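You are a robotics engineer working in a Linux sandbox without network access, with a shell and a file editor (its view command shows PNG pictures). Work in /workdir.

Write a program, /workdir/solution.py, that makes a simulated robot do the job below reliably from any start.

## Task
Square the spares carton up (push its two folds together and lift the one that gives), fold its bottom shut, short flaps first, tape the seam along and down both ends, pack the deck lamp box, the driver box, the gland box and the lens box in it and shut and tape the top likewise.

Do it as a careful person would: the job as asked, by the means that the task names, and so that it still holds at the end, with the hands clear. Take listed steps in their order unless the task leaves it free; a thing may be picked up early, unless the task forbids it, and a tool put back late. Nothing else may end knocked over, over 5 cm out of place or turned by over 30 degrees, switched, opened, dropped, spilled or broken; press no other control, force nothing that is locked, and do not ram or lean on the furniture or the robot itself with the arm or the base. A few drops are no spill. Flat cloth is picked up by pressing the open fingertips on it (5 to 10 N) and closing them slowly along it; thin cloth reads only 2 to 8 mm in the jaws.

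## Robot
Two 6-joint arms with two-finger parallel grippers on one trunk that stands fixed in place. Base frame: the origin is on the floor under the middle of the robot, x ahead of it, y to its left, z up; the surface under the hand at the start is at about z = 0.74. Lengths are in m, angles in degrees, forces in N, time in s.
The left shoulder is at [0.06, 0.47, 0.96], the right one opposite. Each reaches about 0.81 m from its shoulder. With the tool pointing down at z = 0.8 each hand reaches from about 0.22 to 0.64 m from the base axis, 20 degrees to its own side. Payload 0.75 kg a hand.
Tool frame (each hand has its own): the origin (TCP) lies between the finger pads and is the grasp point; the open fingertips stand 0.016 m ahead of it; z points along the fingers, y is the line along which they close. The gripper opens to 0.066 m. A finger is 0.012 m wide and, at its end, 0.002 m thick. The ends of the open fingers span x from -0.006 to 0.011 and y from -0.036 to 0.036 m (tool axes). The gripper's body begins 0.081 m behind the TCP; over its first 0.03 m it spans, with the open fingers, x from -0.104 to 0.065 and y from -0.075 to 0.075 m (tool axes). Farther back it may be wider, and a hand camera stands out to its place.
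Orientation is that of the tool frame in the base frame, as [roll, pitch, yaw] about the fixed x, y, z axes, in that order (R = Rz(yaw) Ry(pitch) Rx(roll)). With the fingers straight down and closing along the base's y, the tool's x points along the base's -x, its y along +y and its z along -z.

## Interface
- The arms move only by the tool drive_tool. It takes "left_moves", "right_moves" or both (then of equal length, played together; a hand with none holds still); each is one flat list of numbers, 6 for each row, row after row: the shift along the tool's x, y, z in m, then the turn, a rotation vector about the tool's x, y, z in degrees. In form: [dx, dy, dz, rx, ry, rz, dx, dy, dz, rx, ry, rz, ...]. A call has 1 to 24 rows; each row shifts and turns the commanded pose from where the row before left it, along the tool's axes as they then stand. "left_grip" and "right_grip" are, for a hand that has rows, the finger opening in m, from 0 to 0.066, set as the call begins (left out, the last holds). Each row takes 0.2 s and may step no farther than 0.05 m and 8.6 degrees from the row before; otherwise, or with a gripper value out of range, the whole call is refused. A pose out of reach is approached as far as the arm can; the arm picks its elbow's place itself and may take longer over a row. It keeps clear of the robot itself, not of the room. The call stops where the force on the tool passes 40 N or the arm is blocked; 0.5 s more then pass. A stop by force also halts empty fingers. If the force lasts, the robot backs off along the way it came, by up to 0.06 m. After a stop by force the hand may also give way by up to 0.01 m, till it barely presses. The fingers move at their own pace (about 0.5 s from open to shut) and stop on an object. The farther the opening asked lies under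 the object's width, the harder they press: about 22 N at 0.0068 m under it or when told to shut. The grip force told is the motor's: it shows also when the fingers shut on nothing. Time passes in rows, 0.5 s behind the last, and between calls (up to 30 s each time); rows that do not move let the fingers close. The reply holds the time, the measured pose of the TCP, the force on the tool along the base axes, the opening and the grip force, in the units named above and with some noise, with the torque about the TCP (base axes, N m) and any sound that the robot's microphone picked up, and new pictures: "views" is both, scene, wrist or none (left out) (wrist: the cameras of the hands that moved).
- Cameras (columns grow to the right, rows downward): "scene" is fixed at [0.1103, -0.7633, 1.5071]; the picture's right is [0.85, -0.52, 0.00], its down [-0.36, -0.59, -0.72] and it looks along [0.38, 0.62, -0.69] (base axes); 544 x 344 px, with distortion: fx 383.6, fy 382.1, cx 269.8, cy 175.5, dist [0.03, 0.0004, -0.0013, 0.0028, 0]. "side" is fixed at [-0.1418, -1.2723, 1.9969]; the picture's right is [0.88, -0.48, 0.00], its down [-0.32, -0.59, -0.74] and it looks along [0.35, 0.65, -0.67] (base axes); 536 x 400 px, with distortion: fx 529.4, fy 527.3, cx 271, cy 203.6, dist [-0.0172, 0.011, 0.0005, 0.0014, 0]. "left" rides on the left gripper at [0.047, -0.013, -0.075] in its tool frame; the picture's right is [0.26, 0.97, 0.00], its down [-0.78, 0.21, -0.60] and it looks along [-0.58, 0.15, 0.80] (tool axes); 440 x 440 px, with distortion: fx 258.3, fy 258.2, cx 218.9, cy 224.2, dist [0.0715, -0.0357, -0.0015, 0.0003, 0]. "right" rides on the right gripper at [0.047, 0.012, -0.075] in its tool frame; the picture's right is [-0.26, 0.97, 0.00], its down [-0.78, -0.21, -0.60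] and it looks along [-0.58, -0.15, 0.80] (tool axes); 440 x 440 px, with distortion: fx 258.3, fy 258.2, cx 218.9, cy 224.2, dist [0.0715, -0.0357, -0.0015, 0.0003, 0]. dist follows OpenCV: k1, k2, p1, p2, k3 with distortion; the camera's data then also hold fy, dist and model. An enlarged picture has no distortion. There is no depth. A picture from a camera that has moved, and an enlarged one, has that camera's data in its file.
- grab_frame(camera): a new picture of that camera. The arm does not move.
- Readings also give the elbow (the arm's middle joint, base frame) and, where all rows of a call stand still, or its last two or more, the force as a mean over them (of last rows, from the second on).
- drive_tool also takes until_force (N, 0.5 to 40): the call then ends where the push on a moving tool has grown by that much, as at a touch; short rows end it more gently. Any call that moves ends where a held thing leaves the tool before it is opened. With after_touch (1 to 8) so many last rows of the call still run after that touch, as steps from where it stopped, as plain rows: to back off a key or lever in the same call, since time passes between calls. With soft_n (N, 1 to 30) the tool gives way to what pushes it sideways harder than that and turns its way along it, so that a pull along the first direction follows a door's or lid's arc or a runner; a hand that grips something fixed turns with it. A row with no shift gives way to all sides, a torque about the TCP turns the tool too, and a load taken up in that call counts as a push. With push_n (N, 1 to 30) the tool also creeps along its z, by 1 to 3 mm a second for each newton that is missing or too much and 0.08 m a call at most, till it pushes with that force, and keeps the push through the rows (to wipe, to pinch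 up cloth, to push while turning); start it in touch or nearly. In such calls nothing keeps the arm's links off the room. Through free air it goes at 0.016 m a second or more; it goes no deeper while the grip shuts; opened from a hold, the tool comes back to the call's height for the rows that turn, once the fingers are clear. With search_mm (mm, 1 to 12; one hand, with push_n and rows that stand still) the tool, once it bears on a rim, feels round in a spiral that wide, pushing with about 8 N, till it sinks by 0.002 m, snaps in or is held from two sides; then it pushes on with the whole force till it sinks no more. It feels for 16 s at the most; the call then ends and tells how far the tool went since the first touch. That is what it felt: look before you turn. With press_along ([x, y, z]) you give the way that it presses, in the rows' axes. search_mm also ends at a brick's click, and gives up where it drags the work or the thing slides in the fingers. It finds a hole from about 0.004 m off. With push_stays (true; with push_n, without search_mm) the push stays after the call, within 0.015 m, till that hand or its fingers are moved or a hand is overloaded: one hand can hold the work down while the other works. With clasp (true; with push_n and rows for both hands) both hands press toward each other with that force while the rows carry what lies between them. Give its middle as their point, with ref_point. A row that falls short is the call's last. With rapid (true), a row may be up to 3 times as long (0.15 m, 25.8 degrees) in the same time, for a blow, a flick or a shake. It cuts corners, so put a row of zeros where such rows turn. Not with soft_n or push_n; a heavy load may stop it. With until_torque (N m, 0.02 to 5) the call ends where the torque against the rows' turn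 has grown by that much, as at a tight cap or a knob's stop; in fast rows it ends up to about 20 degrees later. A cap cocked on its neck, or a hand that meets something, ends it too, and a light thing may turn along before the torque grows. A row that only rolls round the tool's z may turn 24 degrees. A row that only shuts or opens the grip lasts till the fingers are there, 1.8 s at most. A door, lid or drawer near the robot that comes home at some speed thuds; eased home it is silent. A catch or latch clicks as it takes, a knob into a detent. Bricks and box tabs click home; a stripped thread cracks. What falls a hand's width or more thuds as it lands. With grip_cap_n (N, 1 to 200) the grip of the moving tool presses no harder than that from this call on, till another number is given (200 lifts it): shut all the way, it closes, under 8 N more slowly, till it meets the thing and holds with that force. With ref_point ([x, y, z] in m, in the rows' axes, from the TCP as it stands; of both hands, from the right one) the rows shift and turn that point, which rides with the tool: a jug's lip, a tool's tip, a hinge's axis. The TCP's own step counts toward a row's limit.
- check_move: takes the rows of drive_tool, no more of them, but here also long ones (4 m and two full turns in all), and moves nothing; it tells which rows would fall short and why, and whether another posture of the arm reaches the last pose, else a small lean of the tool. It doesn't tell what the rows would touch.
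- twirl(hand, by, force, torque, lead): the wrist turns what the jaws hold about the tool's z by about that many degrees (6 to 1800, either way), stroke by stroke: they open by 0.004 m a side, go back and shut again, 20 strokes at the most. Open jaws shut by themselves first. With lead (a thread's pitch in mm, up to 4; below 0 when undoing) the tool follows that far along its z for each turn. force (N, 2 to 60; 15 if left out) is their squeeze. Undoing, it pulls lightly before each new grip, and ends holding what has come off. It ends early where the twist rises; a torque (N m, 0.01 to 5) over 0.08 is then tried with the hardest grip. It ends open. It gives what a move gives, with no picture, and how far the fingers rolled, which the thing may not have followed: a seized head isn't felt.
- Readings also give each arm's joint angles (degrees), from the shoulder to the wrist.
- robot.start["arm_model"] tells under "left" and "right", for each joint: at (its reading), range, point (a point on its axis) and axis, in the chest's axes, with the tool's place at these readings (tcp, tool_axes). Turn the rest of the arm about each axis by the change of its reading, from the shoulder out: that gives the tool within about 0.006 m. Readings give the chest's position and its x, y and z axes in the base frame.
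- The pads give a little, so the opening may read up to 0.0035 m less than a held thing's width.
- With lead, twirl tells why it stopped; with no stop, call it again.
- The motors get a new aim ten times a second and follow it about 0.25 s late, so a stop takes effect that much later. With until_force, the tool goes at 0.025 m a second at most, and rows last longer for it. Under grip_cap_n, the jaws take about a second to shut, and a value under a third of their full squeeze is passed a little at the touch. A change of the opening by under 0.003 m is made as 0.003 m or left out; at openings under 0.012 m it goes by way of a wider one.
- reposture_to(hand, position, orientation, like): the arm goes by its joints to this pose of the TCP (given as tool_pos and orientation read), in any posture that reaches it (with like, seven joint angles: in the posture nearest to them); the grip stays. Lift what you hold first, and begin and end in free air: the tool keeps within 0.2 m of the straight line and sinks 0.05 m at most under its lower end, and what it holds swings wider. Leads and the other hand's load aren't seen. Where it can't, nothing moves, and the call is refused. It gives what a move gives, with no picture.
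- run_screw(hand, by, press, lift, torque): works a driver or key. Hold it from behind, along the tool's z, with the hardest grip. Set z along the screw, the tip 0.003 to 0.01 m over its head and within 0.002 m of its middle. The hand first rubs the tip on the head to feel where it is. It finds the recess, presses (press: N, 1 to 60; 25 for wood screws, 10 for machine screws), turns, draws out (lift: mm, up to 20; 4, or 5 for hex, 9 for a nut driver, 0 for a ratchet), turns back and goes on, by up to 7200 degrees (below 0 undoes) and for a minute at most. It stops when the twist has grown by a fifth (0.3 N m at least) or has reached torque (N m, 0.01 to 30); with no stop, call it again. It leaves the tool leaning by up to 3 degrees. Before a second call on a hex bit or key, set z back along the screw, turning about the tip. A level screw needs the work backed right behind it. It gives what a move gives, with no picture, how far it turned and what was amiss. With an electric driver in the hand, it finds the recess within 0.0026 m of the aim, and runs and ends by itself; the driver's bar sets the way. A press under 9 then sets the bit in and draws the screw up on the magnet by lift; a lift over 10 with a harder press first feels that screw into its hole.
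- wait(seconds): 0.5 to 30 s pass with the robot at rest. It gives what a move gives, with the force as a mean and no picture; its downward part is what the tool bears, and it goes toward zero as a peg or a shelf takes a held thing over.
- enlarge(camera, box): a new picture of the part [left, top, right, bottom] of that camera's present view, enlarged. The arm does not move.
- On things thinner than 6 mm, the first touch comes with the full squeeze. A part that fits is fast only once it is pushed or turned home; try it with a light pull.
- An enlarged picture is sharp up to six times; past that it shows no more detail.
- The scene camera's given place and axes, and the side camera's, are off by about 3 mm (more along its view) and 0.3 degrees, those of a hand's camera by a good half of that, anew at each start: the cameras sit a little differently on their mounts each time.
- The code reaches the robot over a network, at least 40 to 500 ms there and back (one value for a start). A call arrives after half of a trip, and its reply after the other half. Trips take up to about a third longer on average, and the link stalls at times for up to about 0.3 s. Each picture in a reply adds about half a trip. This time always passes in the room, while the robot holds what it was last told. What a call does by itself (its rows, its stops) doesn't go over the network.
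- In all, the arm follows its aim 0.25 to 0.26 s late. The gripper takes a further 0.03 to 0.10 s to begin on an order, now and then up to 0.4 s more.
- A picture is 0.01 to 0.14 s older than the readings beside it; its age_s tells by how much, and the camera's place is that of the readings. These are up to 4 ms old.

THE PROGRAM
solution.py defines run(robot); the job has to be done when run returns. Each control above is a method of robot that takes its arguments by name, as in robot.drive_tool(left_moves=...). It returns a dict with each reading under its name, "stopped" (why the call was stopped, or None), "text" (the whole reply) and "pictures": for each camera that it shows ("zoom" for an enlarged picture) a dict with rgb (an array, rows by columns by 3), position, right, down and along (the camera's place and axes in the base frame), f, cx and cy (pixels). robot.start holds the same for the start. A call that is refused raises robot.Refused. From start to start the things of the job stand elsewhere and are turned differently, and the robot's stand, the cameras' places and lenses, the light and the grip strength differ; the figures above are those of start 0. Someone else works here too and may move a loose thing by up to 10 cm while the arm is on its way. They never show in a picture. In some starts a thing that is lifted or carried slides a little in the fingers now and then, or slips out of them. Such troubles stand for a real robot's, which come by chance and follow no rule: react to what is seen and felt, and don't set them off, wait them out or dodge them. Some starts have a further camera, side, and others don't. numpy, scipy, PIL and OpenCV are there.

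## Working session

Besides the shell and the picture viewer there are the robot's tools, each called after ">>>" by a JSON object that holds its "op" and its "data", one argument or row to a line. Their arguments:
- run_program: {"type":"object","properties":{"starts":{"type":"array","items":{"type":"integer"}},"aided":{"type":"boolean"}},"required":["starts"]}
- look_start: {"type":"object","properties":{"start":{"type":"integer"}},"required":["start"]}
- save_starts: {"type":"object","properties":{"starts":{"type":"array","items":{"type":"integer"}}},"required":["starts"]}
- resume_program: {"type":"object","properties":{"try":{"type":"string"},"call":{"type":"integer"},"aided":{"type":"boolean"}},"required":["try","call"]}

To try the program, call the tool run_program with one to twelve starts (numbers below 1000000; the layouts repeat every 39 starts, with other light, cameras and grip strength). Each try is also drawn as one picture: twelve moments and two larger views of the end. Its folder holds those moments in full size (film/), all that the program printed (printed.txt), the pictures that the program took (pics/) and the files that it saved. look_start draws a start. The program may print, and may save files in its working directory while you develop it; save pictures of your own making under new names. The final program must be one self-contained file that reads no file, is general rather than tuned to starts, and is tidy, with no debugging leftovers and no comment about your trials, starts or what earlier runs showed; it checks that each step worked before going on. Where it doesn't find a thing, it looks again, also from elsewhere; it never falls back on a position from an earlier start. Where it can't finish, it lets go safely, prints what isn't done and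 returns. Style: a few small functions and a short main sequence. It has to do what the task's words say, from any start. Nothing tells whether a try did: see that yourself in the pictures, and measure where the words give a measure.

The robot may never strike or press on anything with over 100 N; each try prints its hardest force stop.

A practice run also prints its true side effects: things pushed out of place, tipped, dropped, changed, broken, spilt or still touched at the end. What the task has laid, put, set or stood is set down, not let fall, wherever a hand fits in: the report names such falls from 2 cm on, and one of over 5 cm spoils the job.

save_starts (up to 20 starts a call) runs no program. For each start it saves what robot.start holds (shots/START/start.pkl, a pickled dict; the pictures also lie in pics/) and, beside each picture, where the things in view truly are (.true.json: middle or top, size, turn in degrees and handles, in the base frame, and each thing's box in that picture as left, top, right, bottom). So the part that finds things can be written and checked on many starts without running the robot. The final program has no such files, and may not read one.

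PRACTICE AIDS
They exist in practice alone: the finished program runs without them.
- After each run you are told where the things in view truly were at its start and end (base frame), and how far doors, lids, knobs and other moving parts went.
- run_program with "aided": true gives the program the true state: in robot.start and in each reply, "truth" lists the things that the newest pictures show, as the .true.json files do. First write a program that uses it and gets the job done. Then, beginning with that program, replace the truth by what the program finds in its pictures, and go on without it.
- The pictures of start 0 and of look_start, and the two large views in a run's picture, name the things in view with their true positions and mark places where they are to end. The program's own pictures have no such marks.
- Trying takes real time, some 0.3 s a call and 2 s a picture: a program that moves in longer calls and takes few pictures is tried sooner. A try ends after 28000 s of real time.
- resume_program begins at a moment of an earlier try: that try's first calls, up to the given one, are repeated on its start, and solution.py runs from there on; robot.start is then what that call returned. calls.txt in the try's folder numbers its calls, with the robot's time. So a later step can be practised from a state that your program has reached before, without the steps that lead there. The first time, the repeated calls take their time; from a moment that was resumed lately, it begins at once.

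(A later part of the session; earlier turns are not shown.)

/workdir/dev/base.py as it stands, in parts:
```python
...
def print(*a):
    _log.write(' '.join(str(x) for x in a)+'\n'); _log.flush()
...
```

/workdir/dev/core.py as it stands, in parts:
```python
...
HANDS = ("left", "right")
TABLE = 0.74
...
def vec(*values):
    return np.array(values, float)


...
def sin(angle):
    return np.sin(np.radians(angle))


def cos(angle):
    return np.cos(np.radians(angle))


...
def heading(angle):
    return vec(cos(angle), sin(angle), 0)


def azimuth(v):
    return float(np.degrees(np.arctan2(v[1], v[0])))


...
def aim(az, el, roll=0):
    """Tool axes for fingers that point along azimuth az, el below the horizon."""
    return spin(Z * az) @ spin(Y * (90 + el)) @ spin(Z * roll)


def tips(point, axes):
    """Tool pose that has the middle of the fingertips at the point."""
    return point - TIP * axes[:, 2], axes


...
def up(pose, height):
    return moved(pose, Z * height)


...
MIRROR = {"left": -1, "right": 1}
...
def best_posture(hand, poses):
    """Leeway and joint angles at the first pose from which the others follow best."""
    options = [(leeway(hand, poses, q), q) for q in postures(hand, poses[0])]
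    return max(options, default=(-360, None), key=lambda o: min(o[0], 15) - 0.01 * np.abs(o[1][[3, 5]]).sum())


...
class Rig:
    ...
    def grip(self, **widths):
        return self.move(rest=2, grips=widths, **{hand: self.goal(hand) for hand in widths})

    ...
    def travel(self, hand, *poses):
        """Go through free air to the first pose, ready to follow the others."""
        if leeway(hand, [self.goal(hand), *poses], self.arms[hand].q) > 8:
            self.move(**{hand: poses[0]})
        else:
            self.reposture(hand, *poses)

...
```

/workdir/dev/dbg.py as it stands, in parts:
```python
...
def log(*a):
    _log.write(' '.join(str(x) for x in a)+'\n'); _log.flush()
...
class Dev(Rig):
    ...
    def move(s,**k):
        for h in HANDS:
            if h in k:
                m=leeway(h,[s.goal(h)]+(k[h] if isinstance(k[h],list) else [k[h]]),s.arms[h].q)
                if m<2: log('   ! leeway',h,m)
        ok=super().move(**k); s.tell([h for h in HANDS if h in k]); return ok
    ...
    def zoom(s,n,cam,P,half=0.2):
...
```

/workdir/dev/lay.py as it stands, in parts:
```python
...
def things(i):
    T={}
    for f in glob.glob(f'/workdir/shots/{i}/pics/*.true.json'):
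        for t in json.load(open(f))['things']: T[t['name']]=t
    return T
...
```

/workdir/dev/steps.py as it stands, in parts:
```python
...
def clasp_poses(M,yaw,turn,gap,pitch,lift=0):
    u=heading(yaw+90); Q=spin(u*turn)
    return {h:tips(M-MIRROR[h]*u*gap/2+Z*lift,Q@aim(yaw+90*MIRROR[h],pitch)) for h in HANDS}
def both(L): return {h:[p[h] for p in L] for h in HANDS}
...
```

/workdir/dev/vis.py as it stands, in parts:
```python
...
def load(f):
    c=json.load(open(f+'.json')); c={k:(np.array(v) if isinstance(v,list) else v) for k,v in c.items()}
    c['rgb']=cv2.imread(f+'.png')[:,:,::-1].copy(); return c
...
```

```bash
cd /workdir; cat dev/sight.py dev/survey.py
```

```text
# ------------------------------------------------------------------- sight

class View:
    """A picture, its camera, and how far off that camera may be from where it is said to be."""

    def __init__(self, picture):
        self.eye = vec(*picture["position"])
        self.axes = np.column_stack([picture[key] for key in ("right", "down", "along")])
        self.lens = np.array([[picture["f"], 0, picture["cx"]],
                              [0, picture.get("fy", picture["f"]), picture["cy"]], [0, 0, 1]])
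        self.dist = vec(*picture.get("dist", [0] * 5))
        self.hand, self.doubt, self.off = None, np.repeat((0.4, 0.003), 3), np.zeros(6)
        self.rgb = cv2.GaussianBlur(picture["rgb"].astype(np.float32), (0, 0), 0.8) + 2
        red, green, blue = np.log(self.rgb).transpose(2, 0, 1)
        self.tint, self.hue = red - blue, red - 2 * green + blue

    def mount(self, hand, q):
        self.hand, self.q, self.read = hand, q, (self.eye, self.axes)

    def correct(self, errors):
        eye, self.axes = corrected(self.hand, self.q, errors, self.read)
        self.eye, self.off = eye + self.axes @ errors[9:], np.zeros(6)

    def camera(self, off=None):
        off = self.off if off is None else off
        return self.eye + off[3:], spin(off[:3]) @ self.axes

    def pixels(self, points):
        eye, axes = self.camera()
        local = (points - eye) @ axes
        x, y = np.moveaxis(local[..., :2] / np.maximum(local[..., 2:], 1e-3), -1, 0)
        k1, k2, p1, p2, _ = self.dist
        r2 = np.minimum(x * x + y * y, 1.8)
        gain = 1 + k1 * r2 + k2 * r2 * r2
        return (self.lens[0, 2] + self.lens[0, 0] * (x * gain + 2 * p1 * x * y + p2 * (r2 + 2 * x * x)),
                self.lens[1, 2] + self.lens[1, 1] * (y * gain + 2 * p2 * x * y + p1 * (r2 + 2 * y * y)))

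    def sample(self, image, points):
        """The image's values where the points appear; NaN outside it."""
        columns, rows = self.pixels(points)
        return ndimage.map_coordinates(image, [rows, columns], order=1, cval=np.nan)

    def card(self):
        """1 on card or tape, 0 on other things, NaN on the dark robot."""
        bright = self.rgb[..., 0] > 90
        counts, levels = np.histogram(self.tint[bright], 60, (0.2, 0.8))
        counts = ndimage.gaussian_filter1d(counts.astype(float), 2)
        level = levels[24 + np.argmax(np.sqrt(counts[24:]) * (1 + np.sqrt(counts[:36])) ** 0.3)]
        share = np.clip((self.tint - level) / 0.2 + 1.1, 0, 1) * (np.abs(self.hue + 0.1) < 0.3)
        robot = (self.rgb[..., 0] < 45) | (self.rgb[..., 0] < 85) & (self.tint < level - 0.3)
        robot = ndimage.binary_dilation(ndimage.binary_opening(robot, iterations=3), iterations=2)
        return np.where(robot, np.nan, share)


def panel(corner, one, other):
    return np.array([corner, corner + one, corner + one + other, corner + other])


def block(middle, axes, size):
    """The six faces of a cuboid."""
    e = (axes * size).T
    return np.array([panel(middle - e.sum(0) / 2 + far * e[i], e[i - 1], e[i - 2])
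                     for i in range(3) for far in (0, 1)])


def hits(panels, eye, rays):
    """For each ray the multiple of it at which it first meets a panel; infinite if it meets none."""
    one, other = panels[:, 1] - panels[:, 0], panels[:, 3] - panels[:, 0]
    inverse = np.linalg.inv(np.stack([one, other, np.cross(one, other)], -1))
    start, along = np.einsum("fij,fj->fi", inverse, eye - panels[:, 0]), np.einsum("fij,nj->nfi", inverse, rays)
    far = -start[:, 2] / np.where(along[..., 2] == 0, 1e-12, along[..., 2])
    at = start[:, :2] + far[..., None] * along[..., :2]
    return np.where((far > 0) & (np.abs(at - 0.5) <= 0.5).all(-1), far, np.inf).min(1)


def edge_points(panels, count=14):
    edges = np.roll(panels, -1, 1) - panels
    points = panels[:, :, None] + edges[:, :, None] * ((np.arange(count) + 0.5) / count)[:, None]
    return points.reshape(-1, 3), np.repeat(edges.reshape(-1, 3), count, 0)


def match_outline(view, image, panels, span):
    """Where the thing's outline lies in the image, searched within span pixels of the model's."""
    eye, axes = view.camera()
    points, edges = edge_points(panels)
    rays, across = points - eye, np.cross(points - eye, edges)
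    length = np.linalg.norm(across, axis=1) / np.linalg.norm(rays, axis=1)
    across /= (length * view.lens[0, 0] + 1e-12)[:, None]
    ahead, behind = (np.isfinite(hits(panels, eye, rays + k * across)) for k in (1, -1))
    index = np.flatnonzero(ahead != behind)
    across = across[index] * np.where(behind[index], 1, -1)[:, None]
    steps = np.arange(-span - 4, span + 5)
    values = view.sample(image, points[index, None] + across[:, None] * steps[:, None])
    windows = np.lib.stride_tricks.sliding_window_view(values, 9, axis=1)
    contrast = np.nan_to_num(windows @ vec(1, 1, 1, 1, 0, -1, -1, -1, -1) / 4)
    best = np.argmax(contrast - 0.3 * np.abs(steps[4:-4]) / span, 1)
    rows = np.arange(len(index))
    found, in_sight = contrast[rows, best] > 0.55, np.isfinite(windows[:, span]).all(1)
    offset = np.nan_to_num(steps[4 + best] + windows[rows, best, 2:7].sum(1) - 2.5)
    normals = np.cross(rays[index] + across * offset[:, None], edges[index])
    normals /= np.linalg.norm(normals, axis=1, keepdims=True)
    weight = length[index] / np.linalg.norm(rays[index], axis=1)
    good = found & in_sight & (np.abs(offset) < 2.2)
    return index[found], normals[found] @ axes, np.sqrt(weight[found]), weight[good].sum(), weight[in_sight].sum()


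def fit(views, images, model, guess, spread, spans=(40, 28, 18, 12, 8, 5, 4)):
    """Model values, refined with the cameras, whose outline fits the images; and the share of it that does."""
    count, doubts = len(guess), np.concatenate([spread] + [view.doubt for view in views])
    x = np.concatenate([np.zeros(count)] + [view.off / view.doubt for view in views])
    for span in spans:
        panels = model(guess + x[:count] * spread)
        matches = [match_outline(view, image, panels, span) for view, image in zip(views, images)]

        def misfit(x):
            points, parts = edge_points(model(guess + x[:count] * spread))[0], [x]
            for view, off, (index, normals, weight, _, _) in zip(views, (x * doubts)[count:].reshape(-1, 6), matches):
                eye, axes = view.camera(off)
                local = (points[index] - eye) @ axes
                error = view.lens[0, 0] * (local * normals).sum(1) / np.linalg.norm(local, axis=1)
                parts.append(0.8 * weight * error / (1 + (4 * error / span) ** 2) ** 0.25)
            return np.concatenate(parts)

        x = least_squares(misfit, x, method="lm", max_nfev=5 * (len(x) + 1), diff_step=None).x
        for view, off in zip(views, (x * doubts)[count:].reshape(-1, 6)):
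            view.off = off
    good, in_sight = np.sum([match[3:] for match in matches], 0)
    return guess + x[:count] * spread, good / (in_sight + 0.2)


# ------------------------------------------------------------------ survey

LONG, SHORT, TALL, FLAP = 0.22, 0.15, 0.102, 0.076
ERROR_SIZES = vec(0.9, 0.6, 0.6, 2.7, 2.7, 2.7, 0.005, 0.005, 0.003, 0.0018, 0.0018, 0.0018)
HOME = {"left": (vec(0.33, 0.28, 1.0), aim(-40, 80)), "right": (vec(0.33, -0.36, 1.0), aim(20, 80))}


def flat_model(place):
    """The flat carton; its place is that of the middle of its lower long wall."""
    middle, f, u = vec(*place[:2], TABLE), heading(place[2]), heading(place[2] + 90)
    return np.array([panel(middle - half * f + start * u + low * Z, 2 * half * f, length * u + rise * Z)
                     for half, start, low, length, rise in (
                         (0.127, -0.108, 0.002, 0.216, 0), (0.123, -0.036, 0.0105, 0.142, -0.005),
                         (0.127, -0.258, 0.011, 0.216, 0.002), (0.123, -0.256, 0.006, 0.142, -0.005),
                         (0.05, -0.261, 0.007, 0.372, -0.003))])


def flat_middle(place):
    return vec(*place[:2], TABLE) - 0.075 * heading(place[2] + 90)


def plan(views, images, height, cell):
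    """The images as seen from above on a level, and the places of the cells."""
    places = np.stack(np.meshgrid(np.arange(0.05, 0.8, cell), np.arange(-0.9, 0.45, cell), TABLE + height), -1)[:, :, 0]
    values = np.array([view.sample(image, places) for view, image in zip(views, images)])
    known = np.isfinite(values).sum(0)
    return np.where(known, np.nansum(values, 0) / np.maximum(known, 1), np.nan), places


def find_patch(seen, places, size, yaws):
    """Middle and turn of the rectangle that best fits what is seen from above."""
    cell = places[0, 1, 0] - places[0, 0, 0]
    half = int(0.8 * max(size) / cell)
    x, y = np.meshgrid(*[np.arange(-half, half + 1) * cell] * 2)
    best = (-np.inf,)
    for yaw in yaws:
        beyond = np.maximum(np.abs(x * cos(yaw) + y * sin(yaw)) - size[0] / 2,
                            np.abs(y * cos(yaw) - x * sin(yaw)) - size[1] / 2)
        kernel = (beyond < 0) * 2.0 - (beyond < 0.2 * min(size))
        score = cv2.filter2D(np.nan_to_num(seen - 0.5), -1, kernel / (beyond < 0).sum())
        best = max(best, (score.max(), *places.reshape(-1, 3)[score.argmax()][:2], yaw))
    return vec(*best[1:])


def spot_flat(views):
    rough = find_patch(*plan(views, [view.card() for view in views], 0.01, 0.01), (0.25, 0.37), range(-48, 60, 6))
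    return rough + 0.075 * heading(rough[2] + 90)


def viewing_pose(hand, target, az, el, roll, distance):
    """Tool pose from which the hand's camera sees the target, above the fingers, from that direction."""
    sight = vec(-0.7, -0.15 * MIRROR[hand], 0.7)
    axes = aim(az, el, roll) @ spin(unit(np.cross(sight, Z)) * np.degrees(np.arccos(unit(sight)[2])))
    return target - axes @ (unit(sight) * distance + vec(0.047, 0.012 * MIRROR[hand], -0.075)), axes


def viewpoints(hand, target, count):
    """Poses in free air that see the target with the wrist in the most different postures."""
    options = []
    for turn, el, roll, distance in itertools.product((-50, -25, 0, 25, 50), (42, 58, 75), range(-135, 225, 45),
                                                      (0.36, 0.44, 0.52)):
        pose = viewing_pose(hand, target, azimuth(target - SHOULDER[hand]) + turn, el, roll, distance)
        wrist = pose[0] - HAND * pose[1][:, 2]
        room, q = best_posture(hand, [pose])
        if room > 10 and abs(q[4]) > 20 and min(pose[0][2] + 0.06, wrist[2]) > 0.99 and 0.22 < pose[0][0] < 0.47 > wrist[0]:
            options.append((np.r_[q, distance * 500, el], pose))
    chosen = [min(options, key=lambda o: o[0][6] - o[0][7])]
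    while len(chosen) < count:
        chosen.append(max(options, key=lambda o: min(norm((o[0] - c[0])[3:6] * (1, 1.5, 0.7)) for c in chosen)
                          - 0.6 * o[0][6] + o[0][7]))
    return [pose for _, pose in sorted(chosen, key=lambda o: o[0][5])]


def arm_errors(views, place):
    """Errors of both arms, and the flat carton's place, that make the views fitted to it agree."""
    middle, sizes = flat_middle(place), np.concatenate([ERROR_SIZES, ERROR_SIZES, (0.05, 0.05, 10)])
    seen = [view.camera() for view in views]

    def misfit(x):
        values, parts = x * sizes, [x]
        for view, (eye, axes) in zip(views, seen):
            view.correct(values[:12] if view.hand == "left" else values[12:24])
            turn = view.axes @ axes.T
            error = np.concatenate([turn_of(turn @ spin(-Z * values[26])) / 0.6,
                                    (view.eye + turn @ (middle - eye) - flat_middle(place + values[24:])) / 0.0015])
            parts.append(error / (1 + error @ error / 12) ** 0.25)
        return np.concatenate(parts)

    x = least_squares(misfit, np.zeros(27)).x
    agreeing = np.linalg.norm(misfit(x)[27:].reshape(-1, 6), axis=1) < 5
    return (x * sizes)[:12], (x * sizes)[12:24], place + (x * sizes)[24:], agreeing


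def loose_fit(view, place):
    """Fit a view of an uncalibrated hand to the flat carton."""
    view.doubt, image, tries = np.repeat((4, 0.02), 3), view.card(), []
    for guess in (place, spot_flat([view])):
        eye, axes = view.camera(np.zeros(6))
        turn = spin(Z * (place[2] - guess[2]))
        shift = flat_middle(place) + turn @ (eye - flat_middle(guess)) - eye
        view.off = np.concatenate([turn_of(turn), shift])
        tries.append((fit([view], [image], flat_model, place, np.full(3, 1e-6))[1] - 0.01 * len(tries), view.off))
    quality, view.off = max(tries, key=lambda t: t[0])
    view.doubt = np.repeat((0.5, 0.002), 3)
    return quality


def calibrate(rig):
    """Find the flat carton and, from pictures of it, how far the arms truly are from their readings."""
    for hand in HANDS:
        rig.reposture(hand, HOME[hand])
    for _ in range(3):
        rig.reposture("right", viewing_pose("right", vec(0.38, -0.28, TABLE), 20, 66, 0, 0.47))
        views = [rig.look("right"), rig.look("scene")]
        place, views = spot_flat(views), []
        for hand in ("right", "left"):
            for pose in viewpoints(hand, flat_middle(place), 6):
                rig.reposture(hand, pose)
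                views.append(rig.look(hand))
            rig.reposture(hand, HOME[hand])
        good = [view for view in views if loose_fit(view, place) > 0.85]
        *errors, place, agreeing = arm_errors(good, place)
        if all(sum(view.hand == hand for view in itertools.compress(good, agreeing)) >= 4 for hand in HANDS):
            for hand, values in zip(HANDS, errors):
                rig.arms[hand].errors = values
                rig.arms[hand].reset(rig.reading, keep_command=True)
            return place
    raise Failed("the flat carton wasn't found")
```

```bash
cd /workdir; cat dev/steps.py dev/dbg.py dev/mk.sh dev/lg.sh dev/lab.py dev/grid.py
```

```text
BOXES={'deck lamp box':(0.052,0.052,0.042),'driver box':(0.075,0.046,0.030),'gland box':(0.066,0.050,0.032),'lens box':(0.088,0.044,0.026)}
WORK=vec(0.37,-0.03,TABLE)
def see_box(b,n):
    t=b.T[n]; return vec(*t['centre'][:2],TABLE),t['yaw']+(90 if n=='gland box' else 0)
def see_flat(b):
    t=b.T['spares carton']; return vec(*t['centre'][:2],TABLE),t['yaw']+90
def begin(b):
    b.quiet=True; p=calibrate(b); b.quiet=False
    c,yaw=see_flat(b); log('flat err',mm(p[:2]-c[:2]),round(p[2]-yaw,1))
    for h in HANDS: log(h,b.arms[h].errors[:6].round(1),mm(b.arms[h].errors[6:]))
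def box_grasp(n,p,yaw):
    for tilt in (0,10,20,30,38):
        best=[]
        for k in range(0,360,90 if n=='deck lamp box' else 180):
            g=tips(p+Z*(0.006+0.008*sin(tilt)),aim(yaw+k,90-tilt))
            if stretch('left',g)<0.585: best.append((abs(wrap(yaw+k-azimuth(p-SHOULDER['left']))),g,tilt))
        if best: return min(best,key=lambda x:x[0])[1:]
def park_boxes(b):
    for n in sorted(BOXES,key=lambda n:-see_box(b,n)[0][1]):
        p,yaw=see_box(b,n)
        if p[1]>0.25: continue
        g=box_grasp(n,p,yaw)
        if g is None: log('far',n); continue
        g,tilt=g
        others=[see_box(b,m)[0] for m in BOXES if m!=n]
        x=next(x for x in np.arange(0.29,0.62,0.01) if all(norm(vec(x,0.28,TABLE)-o)>0.083 for o in others))
        put=tips(vec(x,0.28,TABLE+0.007+0.008*sin(tilt)),aim(-90,90-tilt))
        b.travel('left',up(g,0.09),g,up(g,0.09),up(put,0.09),put)
        b.move(left=g,step=0.025); b.settle(left=g)
        b.grip(left=0.0)
        b.move(left=[up(g,0.09),up(put,0.09),up(put,0.02),put]); b.settle(left=put)
        b.grip(left=OPEN)
        b.move(left=up(put,0.1))
    b.move(left=(vec(0.35,0.22,0.95),aim(-60,70)))
def drag_flat(b):
    c,yaw=see_flat(b); u=heading(yaw+90)
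    R=aim(yaw+70,70); d=WORK-c
    g=tips(c-0.03*u+Z*0.012,R)
    b.travel('right',up(g,0.08),g,moved(g,d))
    b.move(right=up(g,0.01)); b.move(right=up(g,-0.008),step=0.01)
    b.shift(right=d,step=0.02)
    b.shift(right=Z*0.1)
def square(b):
    c,yaw=see_flat(b); u=heading(yaw+90); f=heading(yaw)
    def hook(point,side):
        R=spin(-u*side)@aim(yaw+90,88,-45)
        return tips(point+0.033*R[:,1]*np.sign(R[:,1]@u)+0.006*R[:,0],R)
    def arc(a,side,ahead=0,down=0): return hook(c-0.02*f-u*(0.112-ahead+0.15*cos(a))+Z*(0.15*sin(a)+0.002-down),side)
    def stop(el,back=0,high=0): return tips(c+(0.111+back)*u+Z*high,aim(yaw-90,el))
    L=stop(72,0.024); R=arc(0,28,-0.021,0.002)
    b.travel('right',up(R,0.1),R,arc(90,12),arc(135,12)); b.travel('left',up(L,0.1),L)
    b.move(left=up(L,0.015),right=up(R,0.015))
    b.move(left=up(L,-0.003),right=up(R,-0.005),step=0.007)
    l=b.at('left')[0][2]-L[0][2]+0.001; r=b.at('right')[0][2]-R[0][2]+0.001
    b.move(left=up(L,l),right=up(R,r))
    b.move(left=stop(72,0,l),right=up(arc(0,28,0,0.002),r),step=0.01)
    b.move(right=up(arc(0,28,0.018,0.002),r),step=0.01)
    b.move(right=[up(arc(a,28,k,0.002),r) for a,k in ((4,0.018),(7,0.018),(10,0.017))],step=0.01)
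    b.move(right=[up(arc(a,28,k,0.002),r) for a,k in ((15,0.015),(20,0.013),(30,0.01),(40,0.008),(50,0.007))],step=0.01)
    b.move(right=[up(arc(*k),r) for k in ((60,24,0.006,0.002),(70,18,0.005,0.005),(80,12,0.004,0.01),(88,12,0.002,0.016))],left=[stop(e,0,l+0.001*i) for i,e in ((1,62),(2,54),(3,48),(4,45))],step=0.01)

    b.move(left=[moved(b.goal('left'),0.03*u+Z*0.01),moved(b.goal('left'),0.13*u+Z*0.15)])
    b.move(right=[up(arc(a,12,0.002,0.016),r) for a in (100,110)],step=0.01)
    b.move(right=[up(arc(a,12,0.002,0.016),r) for a in (120,130)],step=0.01)
    b.move(right=[up(arc(a,12,0.002,0.014),r) for a in (135,)],step=0.01)
    b.call('wait',seconds=3)
    b.move(right=[up(arc(a,12,0,0.008),r) for a in (125,115,105,95)]+[arc(85,12,0,-0.01),arc(80,12,0,-0.05)],step=0.01)
    b.call('wait',seconds=3)
def clasp_poses(M,yaw,turn,gap,pitch,lift=0):
    u=heading(yaw+90); Q=spin(u*turn)
    return {h:tips(M-MIRROR[h]*u*gap/2+Z*lift,Q@aim(yaw+90*MIRROR[h],pitch)) for h in HANDS}
def both(L): return {h:[p[h] for p in L] for h in HANDS}
def stand_up(b):
    t=b.T['spares carton']; yaw=t['yaw']+90; c=vec(*t['centre'][:2],TABLE); u=heading(yaw+90); f=heading(yaw)
    c=c-u*0.095*cos(b.T['right wall']['now'])
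    M=c+Z*0.095; G=0.2
    pre=clasp_poses(M,yaw,-90,0.28,15,0.12); wide=clasp_poses(M,yaw,-90,0.26,15); shut=clasp_poses(M,yaw,-90,G,15)
    lifted=[clasp_poses(M,yaw,t,G,15,l) for t,l in ((-90,0.03),(-75,0.06),(-60,0.08),(-45,0.08),(-30,0.08),(-15,0.07),(0,0.05))]
    down=clasp_poses(M,yaw,0,G,15,0.033); free=clasp_poses(M,yaw,0,0.27,15,0.033)
    for h in ('right','left'):
        b.move(**{h:up(b.goal(h),0.03)}); b.travel(h,pre[h],wide[h],*[p[h] for p in lifted],down[h],free[h])
    b.move(**wide); b.move(**clasp_poses(M,yaw,-90,0.226,15),step=0.01); b.move(**shut,step=0.006)
    b.move(**both(lifted[:1]),step=0.02)
    b.move(**both(lifted[1:]),step=0.02,turn=5)
    b.zoom('a','side',M,0.3)
    b.move(**down,step=0.01); b.move(**free,step=0.01)
    b.zoom('b','side',M,0.3)
    for k,v in b.T.items():
        if 'carton' in k or 'wall' in k: log(k,v['centre'])


# ---- DEV
import glob, json, pickle, copy, os, sys, traceback
np.set_printoptions(precision=3,suppress=True,linewidth=170)
_log=open('log.txt','w')
def log(*a):
    _log.write(' '.join(str(x) for x in a)+'\n'); _log.flush()
def truth(r):
    return {t['name'].replace('spares carton ',''):t for t in r.get('truth',[])}
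def state(r):
    T=truth(r); o=[]
    for k,v in sorted(T.items()):
        if 'now' in v and abs(v['now'])>2 and k!='back wall' and not (k=='left wall' and 'right wall' in T): o.append('%s %.0f'%(''.join(w[0] for w in k.split()),v['now']))
    c=T.get('spares carton')
    return '| '+' '.join(o)+(' c%s y%d t%d'%(str(c['centre']).replace(' ',''),c['yaw'],c['tilt']) if c else '')
def mm(v): return str(np.round(np.array(v)*1e3).astype(int).tolist()).replace(' ','')
class Dev(Rig):
    quiet=False
    def __init__(s,robot):
        super().__init__(robot); s.hist=[]; s.T={}; s.mem={}; s.n=0; s.used=[]
        r=s.reading
        if r['t']>0:
            best=None
            for f in sorted(glob.glob('../*/hist.pkl'))[::-1][:60]:
                for e in pickle.load(open(f,'rb')):
                    d=abs(e['t']-r['t'])*0.01+sum(np.abs(np.array(r[h+'_tool_pos'])-e[h]).sum() for h in HANDS)
                    if best is None or d<=best[0]+1e-9 and (f==best[2] or d<best[0]-1e-9): best=(d,e,f)
            e=best[1]; log('resumed %.4f'%best[0],best[2],'call',e['n']); s.mem=e['mem']; s.T=e['T']; s.n=e['n']
            for h in HANDS: s.arms[h].__dict__.update(e['arms'][h])
        s.note()
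    def note(s):
        r=s.reading; s.T.update(truth(r))
        s.hist.append(copy.deepcopy(dict(t=r['t'],n=s.n,left=r['left_tool_pos'],right=r['right_tool_pos'],used=s.used,q={h:np.delete(r[h+'_joint angles'],2) for h in HANDS},F={h:r[h+'_ft_force']+r[h+'_ft_torque'] for h in HANDS},arms={h:s.arms[h].__dict__ for h in HANDS},mem=s.mem,T=s.T)))
    def flush(s): pickle.dump(s.hist,open('hist.pkl','wb'))
    def call(s,name,**k):
        r=super().call(name,**k); s.n+=1; s.T.update(truth(r))
        for l in r['text'].split('\n'):
            if 'reach' in l or 'sound' in l or 'hear' in l: log('   !',l)
        if name=='wait': s.note(); log('#%d wait'%s.n,state(r))
        return r
    def tell(s,hands,what=''):
        r=s.reading; s.used=list(hands); s.note()
        if not s.quiet or r['stopped']: log('#%d%s'%(s.n,what),*['%s%s e%s F%s%s'%(h[0].upper(),mm(s.at(h)[0]),mm(s.at(h)[0]-s.goal(h)[0]),mm(s.force(h)/1e3),'' if s.width(h)>0.065 else ' w%.0f'%(s.width(h)*1e3)) for h in hands],(r['stopped'] or '')[:75],state(r))
    def move(s,**k):
        for h in HANDS:
            if h in k:
                m=leeway(h,[s.goal(h)]+(k[h] if isinstance(k[h],list) else [k[h]]),s.arms[h].q)
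                if m<2: log('   ! leeway',h,m)
        ok=super().move(**k); s.tell([h for h in HANDS if h in k]); return ok
    def reposture(s,hand,*poses):
        m=best_posture(hand,poses)[0]
        super().reposture(hand,*poses); s.tell([hand],' jump(%d)'%m)
    def look(s,camera):
        r=s.robot.grab_frame(camera=camera); s.T.update(truth(r)); s.n+=1
        v=View(r['pictures'][camera]); q=None
        if camera in HANDS: q=joints_in(s.reading,camera); v.mount(camera,q); v.correct(s.arms[camera].errors)
        pickle.dump(dict(cam=camera,pic=r['pictures'][camera],q=q,errors=None if q is None else s.arms[camera].errors,T=s.T,n=s.n,mem=s.mem),open('look%03d.pkl'%s.n,'wb'))
        return v
    def sv(s,n,r,c='zoom'):
        p=r['pictures'][c]
        cv2.imwrite(n+'.png', p['rgb'][:,:,::-1])
        json.dump({k:(v.tolist() if hasattr(v,'tolist') else v) for k,v in p.items() if k!='rgb'},open(n+'.json','w'))
    def snap(s,n,cam):
        r=s.robot.grab_frame(camera=cam); s.n+=1; s.sv(n,r,cam); s.T.update(truth(r)); return r
    def zoom(s,n,cam,P,half=0.2):
        c=s.mem.get(cam) if cam in ('scene','side') else None
        if c is None:
            c=s.robot.grab_frame(camera=cam)['pictures'][cam]; s.n+=1
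            if cam in ('scene','side'): s.mem[cam]={**c,'rgb':np.zeros(c['rgb'].shape[:2]+(0,))}
        d=np.array(P,float)-c['position']; z=d@c['along']
        u,v=c['cx']+c['f']*(d@c['right'])/z, c['cy']+c['f']*(d@c['down'])/z
        H,W=c['rgb'].shape[:2]; half=min(half*c['f']/norm(d),W/2); hh=half*H/W
        u=min(max(u,half),W-half); v=min(max(v,hh),H-hh)
        r=s.robot.enlarge(camera=cam,box=[int(u-half),int(v-hh),int(u+half),int(v+hh)]); s.n+=1; s.sv(n,r); s.T.update(truth(r)); return r
def stages(robot,*fs):
    b=Dev(robot)
    try:
        for f in fs:
            log('==',f.__name__,'after call',b.n,'t',b.reading['t']); f(b); b.note(); b.flush()
    except Exception: log(traceback.format_exc()[-700:])
    b.flush()
#!/bin/bash
cd /workdir; (cat dev/core.py dev/sight.py dev/survey.py dev/steps.py dev/dbg.py; cat) > solution.py; python3 -m py_compile solution.py
#!/bin/bash
cd /workdir; d=$(ls -d runs/* | tail -1); echo $d; cat $d/log.txt; tail -n 5 $d/printed.txt
import sys,pickle,json,glob
exec(open('/workdir/dev/core.py').read()); exec(open('/workdir/dev/sight.py').read()); exec(open('/workdir/dev/survey.py').read()); sys.path.insert(0,'/workdir/dev'); from lay import things
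np.set_printoptions(precision=3,suppress=True,linewidth=170)
def draw(view,panels,col=(0,255,0),im=None):
    if im is None: im=np.clip(view.rgb[:,:,::-1],0,255).astype(np.uint8).copy()
    u,v=view.pixels(edge_points(panels,40)[0])
    for a,b in zip(u,v):
        if 0<=a<im.shape[1]-1 and 0<=b<im.shape[0]-1: im[int(round(b)),int(round(a))]=col
    return im
def sheet(ims,cols,sc=1,f='/workdir/pics/t.png'):
    ims=[cv2.resize(i,None,fx=sc,fy=sc,interpolation=cv2.INTER_AREA) for i in ims]
    H=max(i.shape[0] for i in ims);W=max(i.shape[1] for i in ims)
    ims=[cv2.copyMakeBorder(i,0,H-i.shape[0],0,W-i.shape[1],0) for i in ims]
    while len(ims)%cols: ims.append(ims[0]*0)
    cv2.imwrite(f,np.vstack([np.hstack(ims[i:i+cols]) for i in range(0,len(ims),cols)]))
import sys,cv2,numpy as np
cols=int(sys.argv[1]); sc=float(sys.argv[2]); fs=sys.argv[3:]
ims=[]
for f in fs:
    im=cv2.imread(f)
    im=cv2.resize(im,None,fx=sc,fy=sc,interpolation=cv2.INTER_CUBIC if sc>1 else cv2.INTER_AREA)
    cv2.putText(im,f.split('/')[-1][:-4],(3,14),0,0.5,(0,255,255),1)
    ims.append(im)
H=max(i.shape[0] for i in ims);W=max(i.shape[1] for i in ims)
ims=[cv2.copyMakeBorder(i,0,H-i.shape[0],0,W-i.shape[1],0) for i in ims]
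while len(ims)%cols: ims.append(ims[0]*0)
cv2.imwrite('/workdir/pics/t.png',np.vstack([np.hstack(ims[i:i+cols]) for i in range(0,len(ims),cols)]))
```

```bash
cd /workdir; cat runs/035_start10/log.txt; ls runs/035_start10; cat runs/035_start10/printed.txt | tail -30; python3 - <<'E'
import pickle
h=pickle.load(open('/workdir/runs/035_start10/hist.pkl','rb'))
for k,v in h[-1]['T'].items(): print(k,{a:b for a,b in v.items() if a not in('name','box')})
E
```

```text
resumed 0.0083 ../034_start10/hist.pkl call 73
== stand_up after call 73 t 135.3
#74 R[384,-154,991] e[0,0,-1] F[0,0,-3]  | rw 88 c[0.369,-0.029,0.742] y-83 t0
#75 jump(19) R[385,-187,956] e[1,0,1] F[1,1,1]  | rw 88 c[0.369,-0.029,0.742] y-83 t0
#76 L[336,215,935] e[2,0,-3] F[0,-1,-4]  | rw 88 c[0.369,-0.029,0.742] y-83 t0
#77 jump(18) L[346,121,957] e[0,0,2] F[1,0,2]  | rw 88 c[0.369,-0.029,0.742] y-83 t0
#78 L[346,112,836] e[-1,1,1] F[-2,1,3] R[382,-178,836] e[-1,0,1] F[-2,-1,3]  | rw 88 c[0.369,-0.029,0.742] y-83 t0
#79 L[349,96,835] e[-1,2,0] F[-3,5,4] R[381,-162,835] e[0,-1,0] F[-2,-3,4]  | rw 88 c[0.37,-0.03,0.742] y-83 t0
#80 L[360,93,835] e[9,11,0] F[-7,23,10] R[392,-162,835] e[13,-14,0] F[-2,-20,6]  | rw 90 c[0.382,-0.035,0.742] y-83 t0
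#81 L[360,93,855] e[9,12,-10] F[0,16,-8] R[396,-160,865] e[16,-13,0] F[6,-17,-4]  | rw 86 c[0.383,-0.033,0.766] y-82 t3
#82 L[359,94,881] e[4,12,-8] F[-7,24,1] R[394,-162,887] e[10,-14,-2] F[-1,-24,2]  | rw 90 c[0.283,-0.047,0.881] y-83 t90
#85 L[360,92,870] e[5,10,-2] F[-6,23,7] R[395,-163,870] e[11,-16,-2] F[-1,-26,4]  | rw 90 c[0.284,-0.049,0.868] y-83 t90
#86 L[351,116,871] e[0,-1,-1] F[4,-2,-5] R[389,-181,873] e[1,1,1] F[4,2,-4]  | rw 89 c[0.278,-0.046,0.866] y-83 t90
spares carton [0.278, -0.046, 0.866]
left wall [0.34, 0.074, 0.866]
back wall [0.43, -0.028, 0.866]
right wall [0.369, -0.148, 0.866]
a.json
a.png
b.json
b.png
calls.txt
film
film.png
hist.pkl
log.txt
pics
printed.txt
solution.py
spares carton {'centre': [0.278, -0.046, 0.866], 'size': [0.22, 0.101, 0.004], 'yaw': -83.0, 'tilt': 90, 'foot_top_z': [0.816, 0.917]}
deck lamp box {'centre': [0.472, 0.282, 0.761], 'size': [0.052, 0.052, 0.042], 'yaw': -90.0, 'tilt': 0, 'foot_top_z': [0.74, 0.782]}
inside {'top': [0.354, -0.036, 0.911], 'size': [0.208, 0.138], 'yaw': -83.0}
driver box {'centre': [0.382, 0.282, 0.755], 'size': [0.075, 0.046, 0.03], 'yaw': -91.0, 'tilt': 0, 'foot_top_z': [0.74, 0.77]}
gland box {'centre': [0.292, 0.28, 0.756], 'size': [0.05, 0.066, 0.032], 'yaw': 0.0, 'tilt': 0, 'foot_top_z': [0.74, 0.772]}
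lens box {'centre': [0.59, 0.064, 0.753], 'size': [0.088, 0.044, 0.026], 'yaw': 79.0, 'tilt': 0, 'foot_top_z': [0.74, 0.766]}
left bottom flap {'centre': [0.34, 0.074, 0.951], 'handles': [[0.364, 0.077, 0.981]], 'moves': 'turns', 'axis': [0.99, 0.12, 0.0], 'pivot': [0.34, 0.074, 0.913], 'now': 0.0, 'shut_open': [90.0, 0.0]}
left wall {'centre': [0.34, 0.074, 0.866], 'moves': 'turns', 'axis': [0.0, 0.0, 1.0], 'pivot': [0.415, 0.081, 0.866], 'now': 89.4, 'shut_open': [90.0, 0.0]}
front bottom flap {'centre': [0.278, -0.046, 0.955], 'handles': [[0.273, -0.011, 0.985]], 'moves': 'turns', 'axis': [-0.13, 0.99, 0.0], 'pivot': [0.278, -0.046, 0.917], 'now': 0.1, 'shut_open': [90.0, 0.0]}
left top flap {'centre': [0.34, 0.074, 0.782], 'handles': [[0.34, 0.074, 0.752]], 'moves': 'turns', 'axis': [-0.99, -0.12, 0.0], 'pivot': [0.34, 0.074, 0.82], 'now': 0.0, 'shut_open': [90.0, 0.0]}
back bottom flap {'centre': [0.43, -0.028, 0.955], 'handles': [[0.435, -0.063, 0.985]], 'moves': 'turns', 'axis': [0.13, -0.99, 0.0], 'pivot': [0.43, -0.028, 0.917], 'now': 0.0, 'shut_open': [90.0, 0.0]}
front top flap {'centre': [0.457, -0.019, 0.742], 'handles': [[0.487, -0.015, 0.742]], 'moves': 'turns', 'axis': [0.12, -0.99, 0.0], 'pivot': [0.42, -0.023, 0.742], 'now': 0.2, 'shut_open': [90.0, 0.0]}
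back wall {'centre': [0.43, -0.028, 0.866], 'moves': 'turns', 'axis': [0.0, 0.0, 1.0], 'pivot': [0.443, -0.137, 0.866], 'now': 90.5, 'shut_open': [90.0, 0.0]}
right bottom flap {'centre': [0.368, -0.148, 0.951], 'handles': [[0.345, -0.151, 0.981]], 'moves': 'turns', 'axis': [-0.99, -0.12, 0.0], 'pivot': [0.368, -0.148, 0.913], 'now': -0.0, 'shut_open': [90.0, 0.0]}
right wall {'centre': [0.369, -0.148, 0.866], 'moves': 'turns', 'axis': [0.0, 0.0, 1.0], 'pivot': [0.294, -0.155, 0.866], 'now': 89.4, 'shut_open': [90.0, 0.0]}
back top flap {'centre': [0.43, -0.028, 0.778], 'handles': [[0.43, -0.028, 0.748]], 'moves': 'turns', 'axis': [-0.13, 0.99, 0.0], 'pivot': [0.43, -0.028, 0.816], 'now': 0.3, 'shut_open': [90.0, 0.0]}
right top flap {'centre': [0.368, -0.148, 0.782], 'handles': [[0.368, -0.148, 0.752]], 'moves': 'turns', 'axis': [0.99, 0.12, 0.0], 'pivot': [0.368, -0.148, 0.82], 'now': 0.0, 'shut_open': [90.0, 0.0]}
red tape gun {'centre': [0.404, -0.586, 0.769], 'size': [0.307, 0.125, 0.058], 'yaw': 10.0, 'tilt': 0, 'foot_top_z': [0.74, 0.798], 'handles': [[0.315, -0.619, 0.769]]}
```

View /workdir/runs/035_start10/b.png

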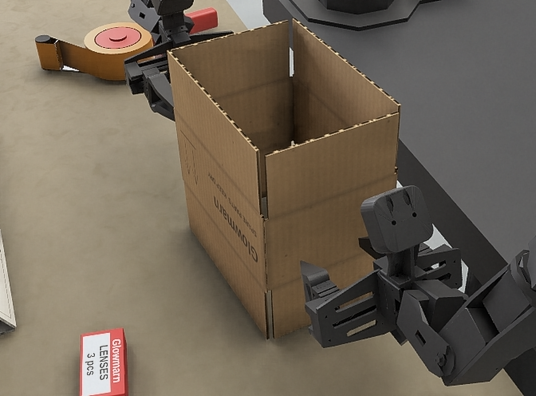

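```bash
cd /workdir; cat >> dev/steps.py <<'E'
TOP=0.179
def see_standing(b):
    l,r=vec(*b.T['left wall']['centre']),vec(*b.T['right wall']['centre'])
    return vec(*(l+r)[:2]/2,TABLE),azimuth(l-r)
def short_path(h,c,az,roll,r=0.042):
    d=heading(az)*MIRROR[h]; H=c-d*0.112+Z*0.173
    def P(a,el,off=0,r=r): return tips(H+r*(Z*cos(a)+d*sin(a))+(0.005+off)*(Z*sin(a)-d*cos(a)),aim(azimuth(d),el,roll))
    return [up(P(0,50,0.03),0.06),P(0,50,0.02,0.055),P(0,50,0,0.055),P(25,50,0,0.052),P(50,55,0,0.048),P(75,62,0,0.045),P(100,68),P(120,72),P(136,75),P(110,72),P(85,72),P(80,72,0.1)]
def long_path(h,c,az,side,station,el0=45,roll=0,el1=60):
    t=heading(az); d=-side*heading(az-90); H=c-d*0.076+Z*0.177+t*station
    def P(a,el,off=0,r=0.055): return tips(H+r*(Z*cos(a)+d*sin(a))+(0.005+off)*(Z*sin(a)-d*cos(a)),aim(azimuth(d),el,roll))
    return [up(P(0,el0,0.03),0.06),P(0,el0,0.02)]+[P(a,el0+(el1-el0)*a/90) for a in (0,22,45,68,90)]
E
cat > /tmp/a.py <<'E'
exec(open('/workdir/dev/lab.py').read()); exec(open('/workdir/dev/steps.py').read())
for cx,cy in ((0.37,-0.1),(0.39,-0.1),(0.37,-0.05),(0.41,-0.12)):
  c=vec(cx,cy,TABLE); print(c)
  for h in HANDS:
    M0=vec(0.365,-0.033,0.835)
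    path=[clasp_poses(M0,7,t,0.2,15,l)[h] for t,l in ((-90,0),(-90,0.03),(-75,0.06),(-60,0.08),(-45,0.08),(-30,0.08),(-15,0.07),(0,0.05))]
    out=[]
    for pitch in (15,25,35):
        p=path+[clasp_poses(M0+(c+Z*0.095-M0)*k,7+38*k,0,0.2,15+(pitch-15)*min(1,2*k),0.05)[h] for k in (0.5,1)]+[clasp_poses(c+Z*0.095,45,0,g,pitch,0.033)[h] for g in (0.2,0.25)]
        out.append(int(best_posture(h,p)[0]))
    print(' ',h,'clasp',out,'short',[int(best_posture(h,short_path(h,c,135,r))[0]) for r in (-125,-90,-55,55,90,125)],
      'long',[(side,[int(best_posture(h,long_path(h,c,135,side,-MIRROR[h]*0.06,el))[0]) for el in (45,60,70)]) for side in (1,-1)])
E
python3 /tmp/a.py
```

```text
[ 0.37 -0.1   0.74]
  left clasp [19, 16, 2] short [1, 25, 25, 25, 25, 25] long [(1, [-360, -360, -360]), (-1, [-360, -360, -360])]
  right clasp [-4, 0, 6] short [14, 5, 6, 14, 14, 14] long [(1, [-360, -360, -360]), (-1, [26, 26, 26])]
[ 0.39 -0.1   0.74]
  left clasp [19, 16, 1] short [6, 25, 25, 25, 25, 25] long [(1, [-360, -360, -360]), (-1, [-360, -360, -360])]
  right clasp [-7, -2, 3] short [-360, -360, -360, -360, -360, -360] long [(1, [-360, -360, -360]), (-1, [26, 26, 26])]
[ 0.37 -0.05  0.74]
  left clasp [20, 17, 7] short [2, 25, 25, 25, 25, 25] long [(1, [22, 20, 19]), (-1, [-360, -360, -360])]
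  right clasp [-2, 2, 7] short [-360, -360, -360, -360, -360, -360] long [(1, [-360, -360, -360]), (-1, [26, 27, 26])]
[ 0.41 -0.12  0.74]
  left clasp [19, 15, -2] short [-360, -360, -360, -360, -360, -360] long [(1, [-360, -360, -360]), (-1, [-360, -360, -360])]
  right clasp [-12, -7, -1] short [-360, -360, -360, -360, -360, -360] long [(1, [-360, -360, -360]), (-1, [24, 27, 26])]
```

```bash
cd /workdir; cat >> dev/steps.py <<'E'
def gun_axes(az,phi):
    t=heading(az); hd=Z*cos(phi)+t*sin(phi); tr=t*cos(phi)-Z*sin(phi)
    return np.column_stack([-hd,-tr,np.cross(hd,tr)])
ROLLER=vec(0.1415,-0.05,0); GRIP=(vec(-0.045,-0.018,-0.005),aim(0,100,180))
def gun_pose(P,az,phi,grip=GRIP):
    G=gun_axes(az,phi); return P+G@(grip[0]-ROLLER),G@grip[1]
E
cat > /tmp/a.py <<'E'
exec(open('/workdir/dev/lab.py').read()); exec(open('/workdir/dev/steps.py').read())
print(sorted(round(things(i)['spares carton']['yaw']+90) for i in range(39)))
print([tuple(np.round(things(i)['spares carton']['centre'][:2],2).tolist()) for i in range(0,39,3)])
for az in (105,112,120):
 for cx,cy in ((0.35,-0.08),(0.38,-0.08),(0.35,-0.04),(0.38,-0.04),(0.38,0)):
  c=vec(cx,cy,TABLE); o=[]
  for h in HANDS:
    M0=c+Z*0.095
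    o.append([int(best_posture(h,[clasp_poses(M0,az-90,t,0.2,p,l)[h] for t,l in ((-90,0),(-90,0.03),(-75,0.06),(-60,0.08),(-45,0.08),(-30,0.08),(-15,0.07),(0,0.05),(0,-0.03))])[0]) for p in (15,25,35)])
    o.append(int(best_posture(h,short_path(h,c,az,55))[0]))
  t=heading(az)
  for top in (0.18,0.105):
    gp=[gun_pose(c+t*a+Z*(top+z),az,phi) for a,z,phi in ((-0.125,-0.05,-45),(-0.125,0.012,-45),(-0.1,0.012,0),(0.1,0.012,30),(0.125,0.012,60),(0.125,-0.05,60),(0.125,-0.06,35))]
    o.append(int(best_posture('right',gp)[0]))
  print(az,c[:2],o)
E
python3 /tmp/a.py
```

```text
Traceback (most recent call last):
  File "/tmp/a.py", line 2, in <module>
    print(sorted(round(things(i)['spares carton']['yaw']+90) for i in range(39)))
          ~~~~~~^^^^^^^^^^^^^^^^^^^^^^^^^^^^^^^^^^^^^^^^^^^^^^^^^^^^^^^^^^^^^^^^
  File "/tmp/a.py", line 2, in <genexpr>
    print(sorted(round(things(i)['spares carton']['yaw']+90) for i in range(39)))
                       ~~~~~~~~~^^^^^^^^^^^^^^^^^
KeyError: 'spares carton'
```

```bash
cd /workdir; cat dev/lay.py | head -14; python3 - <<'E'
import sys; sys.path.insert(0,'dev')
from lay import things
print(list(things(0)))
E
```

```text
import json,glob,numpy as np,cv2,pickle
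def things(i):
    T={}
    for f in glob.glob(f'/workdir/shots/{i}/pics/*.true.json'):
        for t in json.load(open(f))['things']: T[t['name']]=t
    return T
if __name__=='__main__':
    names=set()
    ims=[]
    for i in range(39):
        T=things(i); names|=set(T)
        S=230; im=np.full((int(.95*S),int(1.35*S*0.66/0.66)-60,3),255,np.uint8)
        def px(x,y): return (int((0.38-y)*200),int((1.0-x)*200))
        im=np.full((200,240,3),255,np.uint8)
['spares carton', 'deck lamp box', 'spares carton inside', 'driver box', 'gland box', 'lens box', 'spares carton left bottom flap', 'spares carton front bottom flap', 'spares carton left wall', 'spares carton back bottom flap', 'spares carton back wall', 'spares carton right bottom flap', 'spares carton left top flap', 'spares carton front top flap', 'spares carton right wall', 'spares carton back top flap']
```

```bash
cd /workdir; sed -i "s/for i in range(39))/for i in range(39) if 'spares carton' in things(i))/; s/for i in range(0,39,3)\]/for i in range(0,39,3) if 'spares carton' in things(i)]/" /tmp/a.py; python3 /tmp/a.py
```

```text
[-23, -22, -20, -20, -20, -19, -15, -14, -11, -10, -6, 0, 0, 0, 0, 0, 1, 3, 3, 3, 4, 5, 7, 10, 11, 12, 12, 13, 15, 15, 16, 20, 22, 24, 28, 31, 37]
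[(0.43, -0.23), (0.33, -0.15), (0.38, -0.18), (0.32, -0.21), (0.38, -0.22), (0.48, -0.18), (0.27, -0.23), (0.4, -0.18), (0.46, -0.15), (0.36, -0.19), (0.45, -0.21), (0.34, -0.16)]
105 [ 0.35 -0.08] [[24, 22, 13], 25, [18, 18, 15], 25, 10, 2]
105 [ 0.38 -0.08] [[24, 22, 12], 25, [18, 20, 19], 26, 10, 1]
105 [ 0.35 -0.04] [[19, 19, 16], 25, [20, 20, 18], 25, -360, -360]
105 [ 0.38 -0.04] [[22, 22, 16], 25, [21, 22, 21], 25, -360, -360]
105 [0.38 0.  ] [[17, 16, 17], 25, [20, 23, 22], 25, -360, -360]
112 [ 0.35 -0.08] [[24, 22, 11], 25, [17, 19, 18], 26, 18, 9]
112 [ 0.38 -0.08] [[24, 22, 10], 25, [17, 20, 21], 26, 18, 9]
112 [ 0.35 -0.04] [[19, 20, 14], 25, [19, 21, 21], 26, 8, 0]
112 [ 0.38 -0.04] [[21, 22, 14], 25, [17, 21, 23], 26, 7, 0]
112 [0.38 0.  ] [[15, 16, 16], 25, [16, 20, 22], 26, -360, -360]
120 [ 0.35 -0.08] [[24, 22, 13], 25, [14, 18, 20], 26, 24, 16]
120 [ 0.38 -0.08] [[23, 22, 10], 25, [12, 18, 21], 26, 24, 17]
120 [ 0.35 -0.04] [[20, 22, 15], 25, [16, 20, 22], 26, 18, 10]
120 [ 0.38 -0.04] [[22, 22, 13], 25, [12, 17, 21], 26, 18, 9]
120 [0.38 0.  ] [[16, 18, 15], 25, [9, 14, 19], 25, 7, 0]
```

```bash
cd /workdir; cat >> dev/steps.py <<'E'
AZ=120; SPOT=vec(0.36,-0.08,TABLE)
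def yaw_tmp(b):
    M0=vec(0.365,-0.033,0.835); M=SPOT+Z*0.095
    b.move(**both([clasp_poses(M0,7,0,0.2,15,0.05),clasp_poses(M,AZ-90,0,0.2,22,0.05),clasp_poses(M,AZ-90,0,0.2,22,0.033)]),step=0.015,turn=4)
    b.move(**clasp_poses(M,AZ-90,0,0.27,22,0.033),step=0.01)
    b.move(**clasp_poses(M,AZ-90,0,0.3,40,0.25))
def short_flaps(b):
    b.zoom('a','side',SPOT+Z*0.15,0.3)
    c,az=see_standing(b); log(c,az)
    P={h:short_path(h,c,az,55) for h in HANDS}
    b.grip(left=0,right=0)
    for h in HANDS: b.travel(h,*P[h])
    for i,j in ((1,3),(3,5),(5,7),(7,9)): b.move(**{h:P[h][i:j] for h in HANDS},step=0.012,turn=4)
    b.zoom('b','side',SPOT+Z*0.15,0.25)
    b.move(**{h:P[h][9:11] for h in HANDS},step=0.008,turn=4)
    b.move(**{h:P[h][11:] for h in HANDS})
    b.zoom('c','side',SPOT+Z*0.15,0.25)
E
echo "def run(robot): stages(robot,yaw_tmp,short_flaps)" | dev/mk.sh; grep -n "" runs/035_start10/calls.txt | tail -8 | cut -c1-150
```

```text
80:80 147.3 s drive_tool
81:81 148.3 s drive_tool
82:82 153.5 s drive_tool
83:83 153.6 s grab_frame
84:84 153.7 s enlarge
85:85 154.7 s drive_tool
86:86 156.1 s drive_tool
87:87 156.2 s enlarge
```

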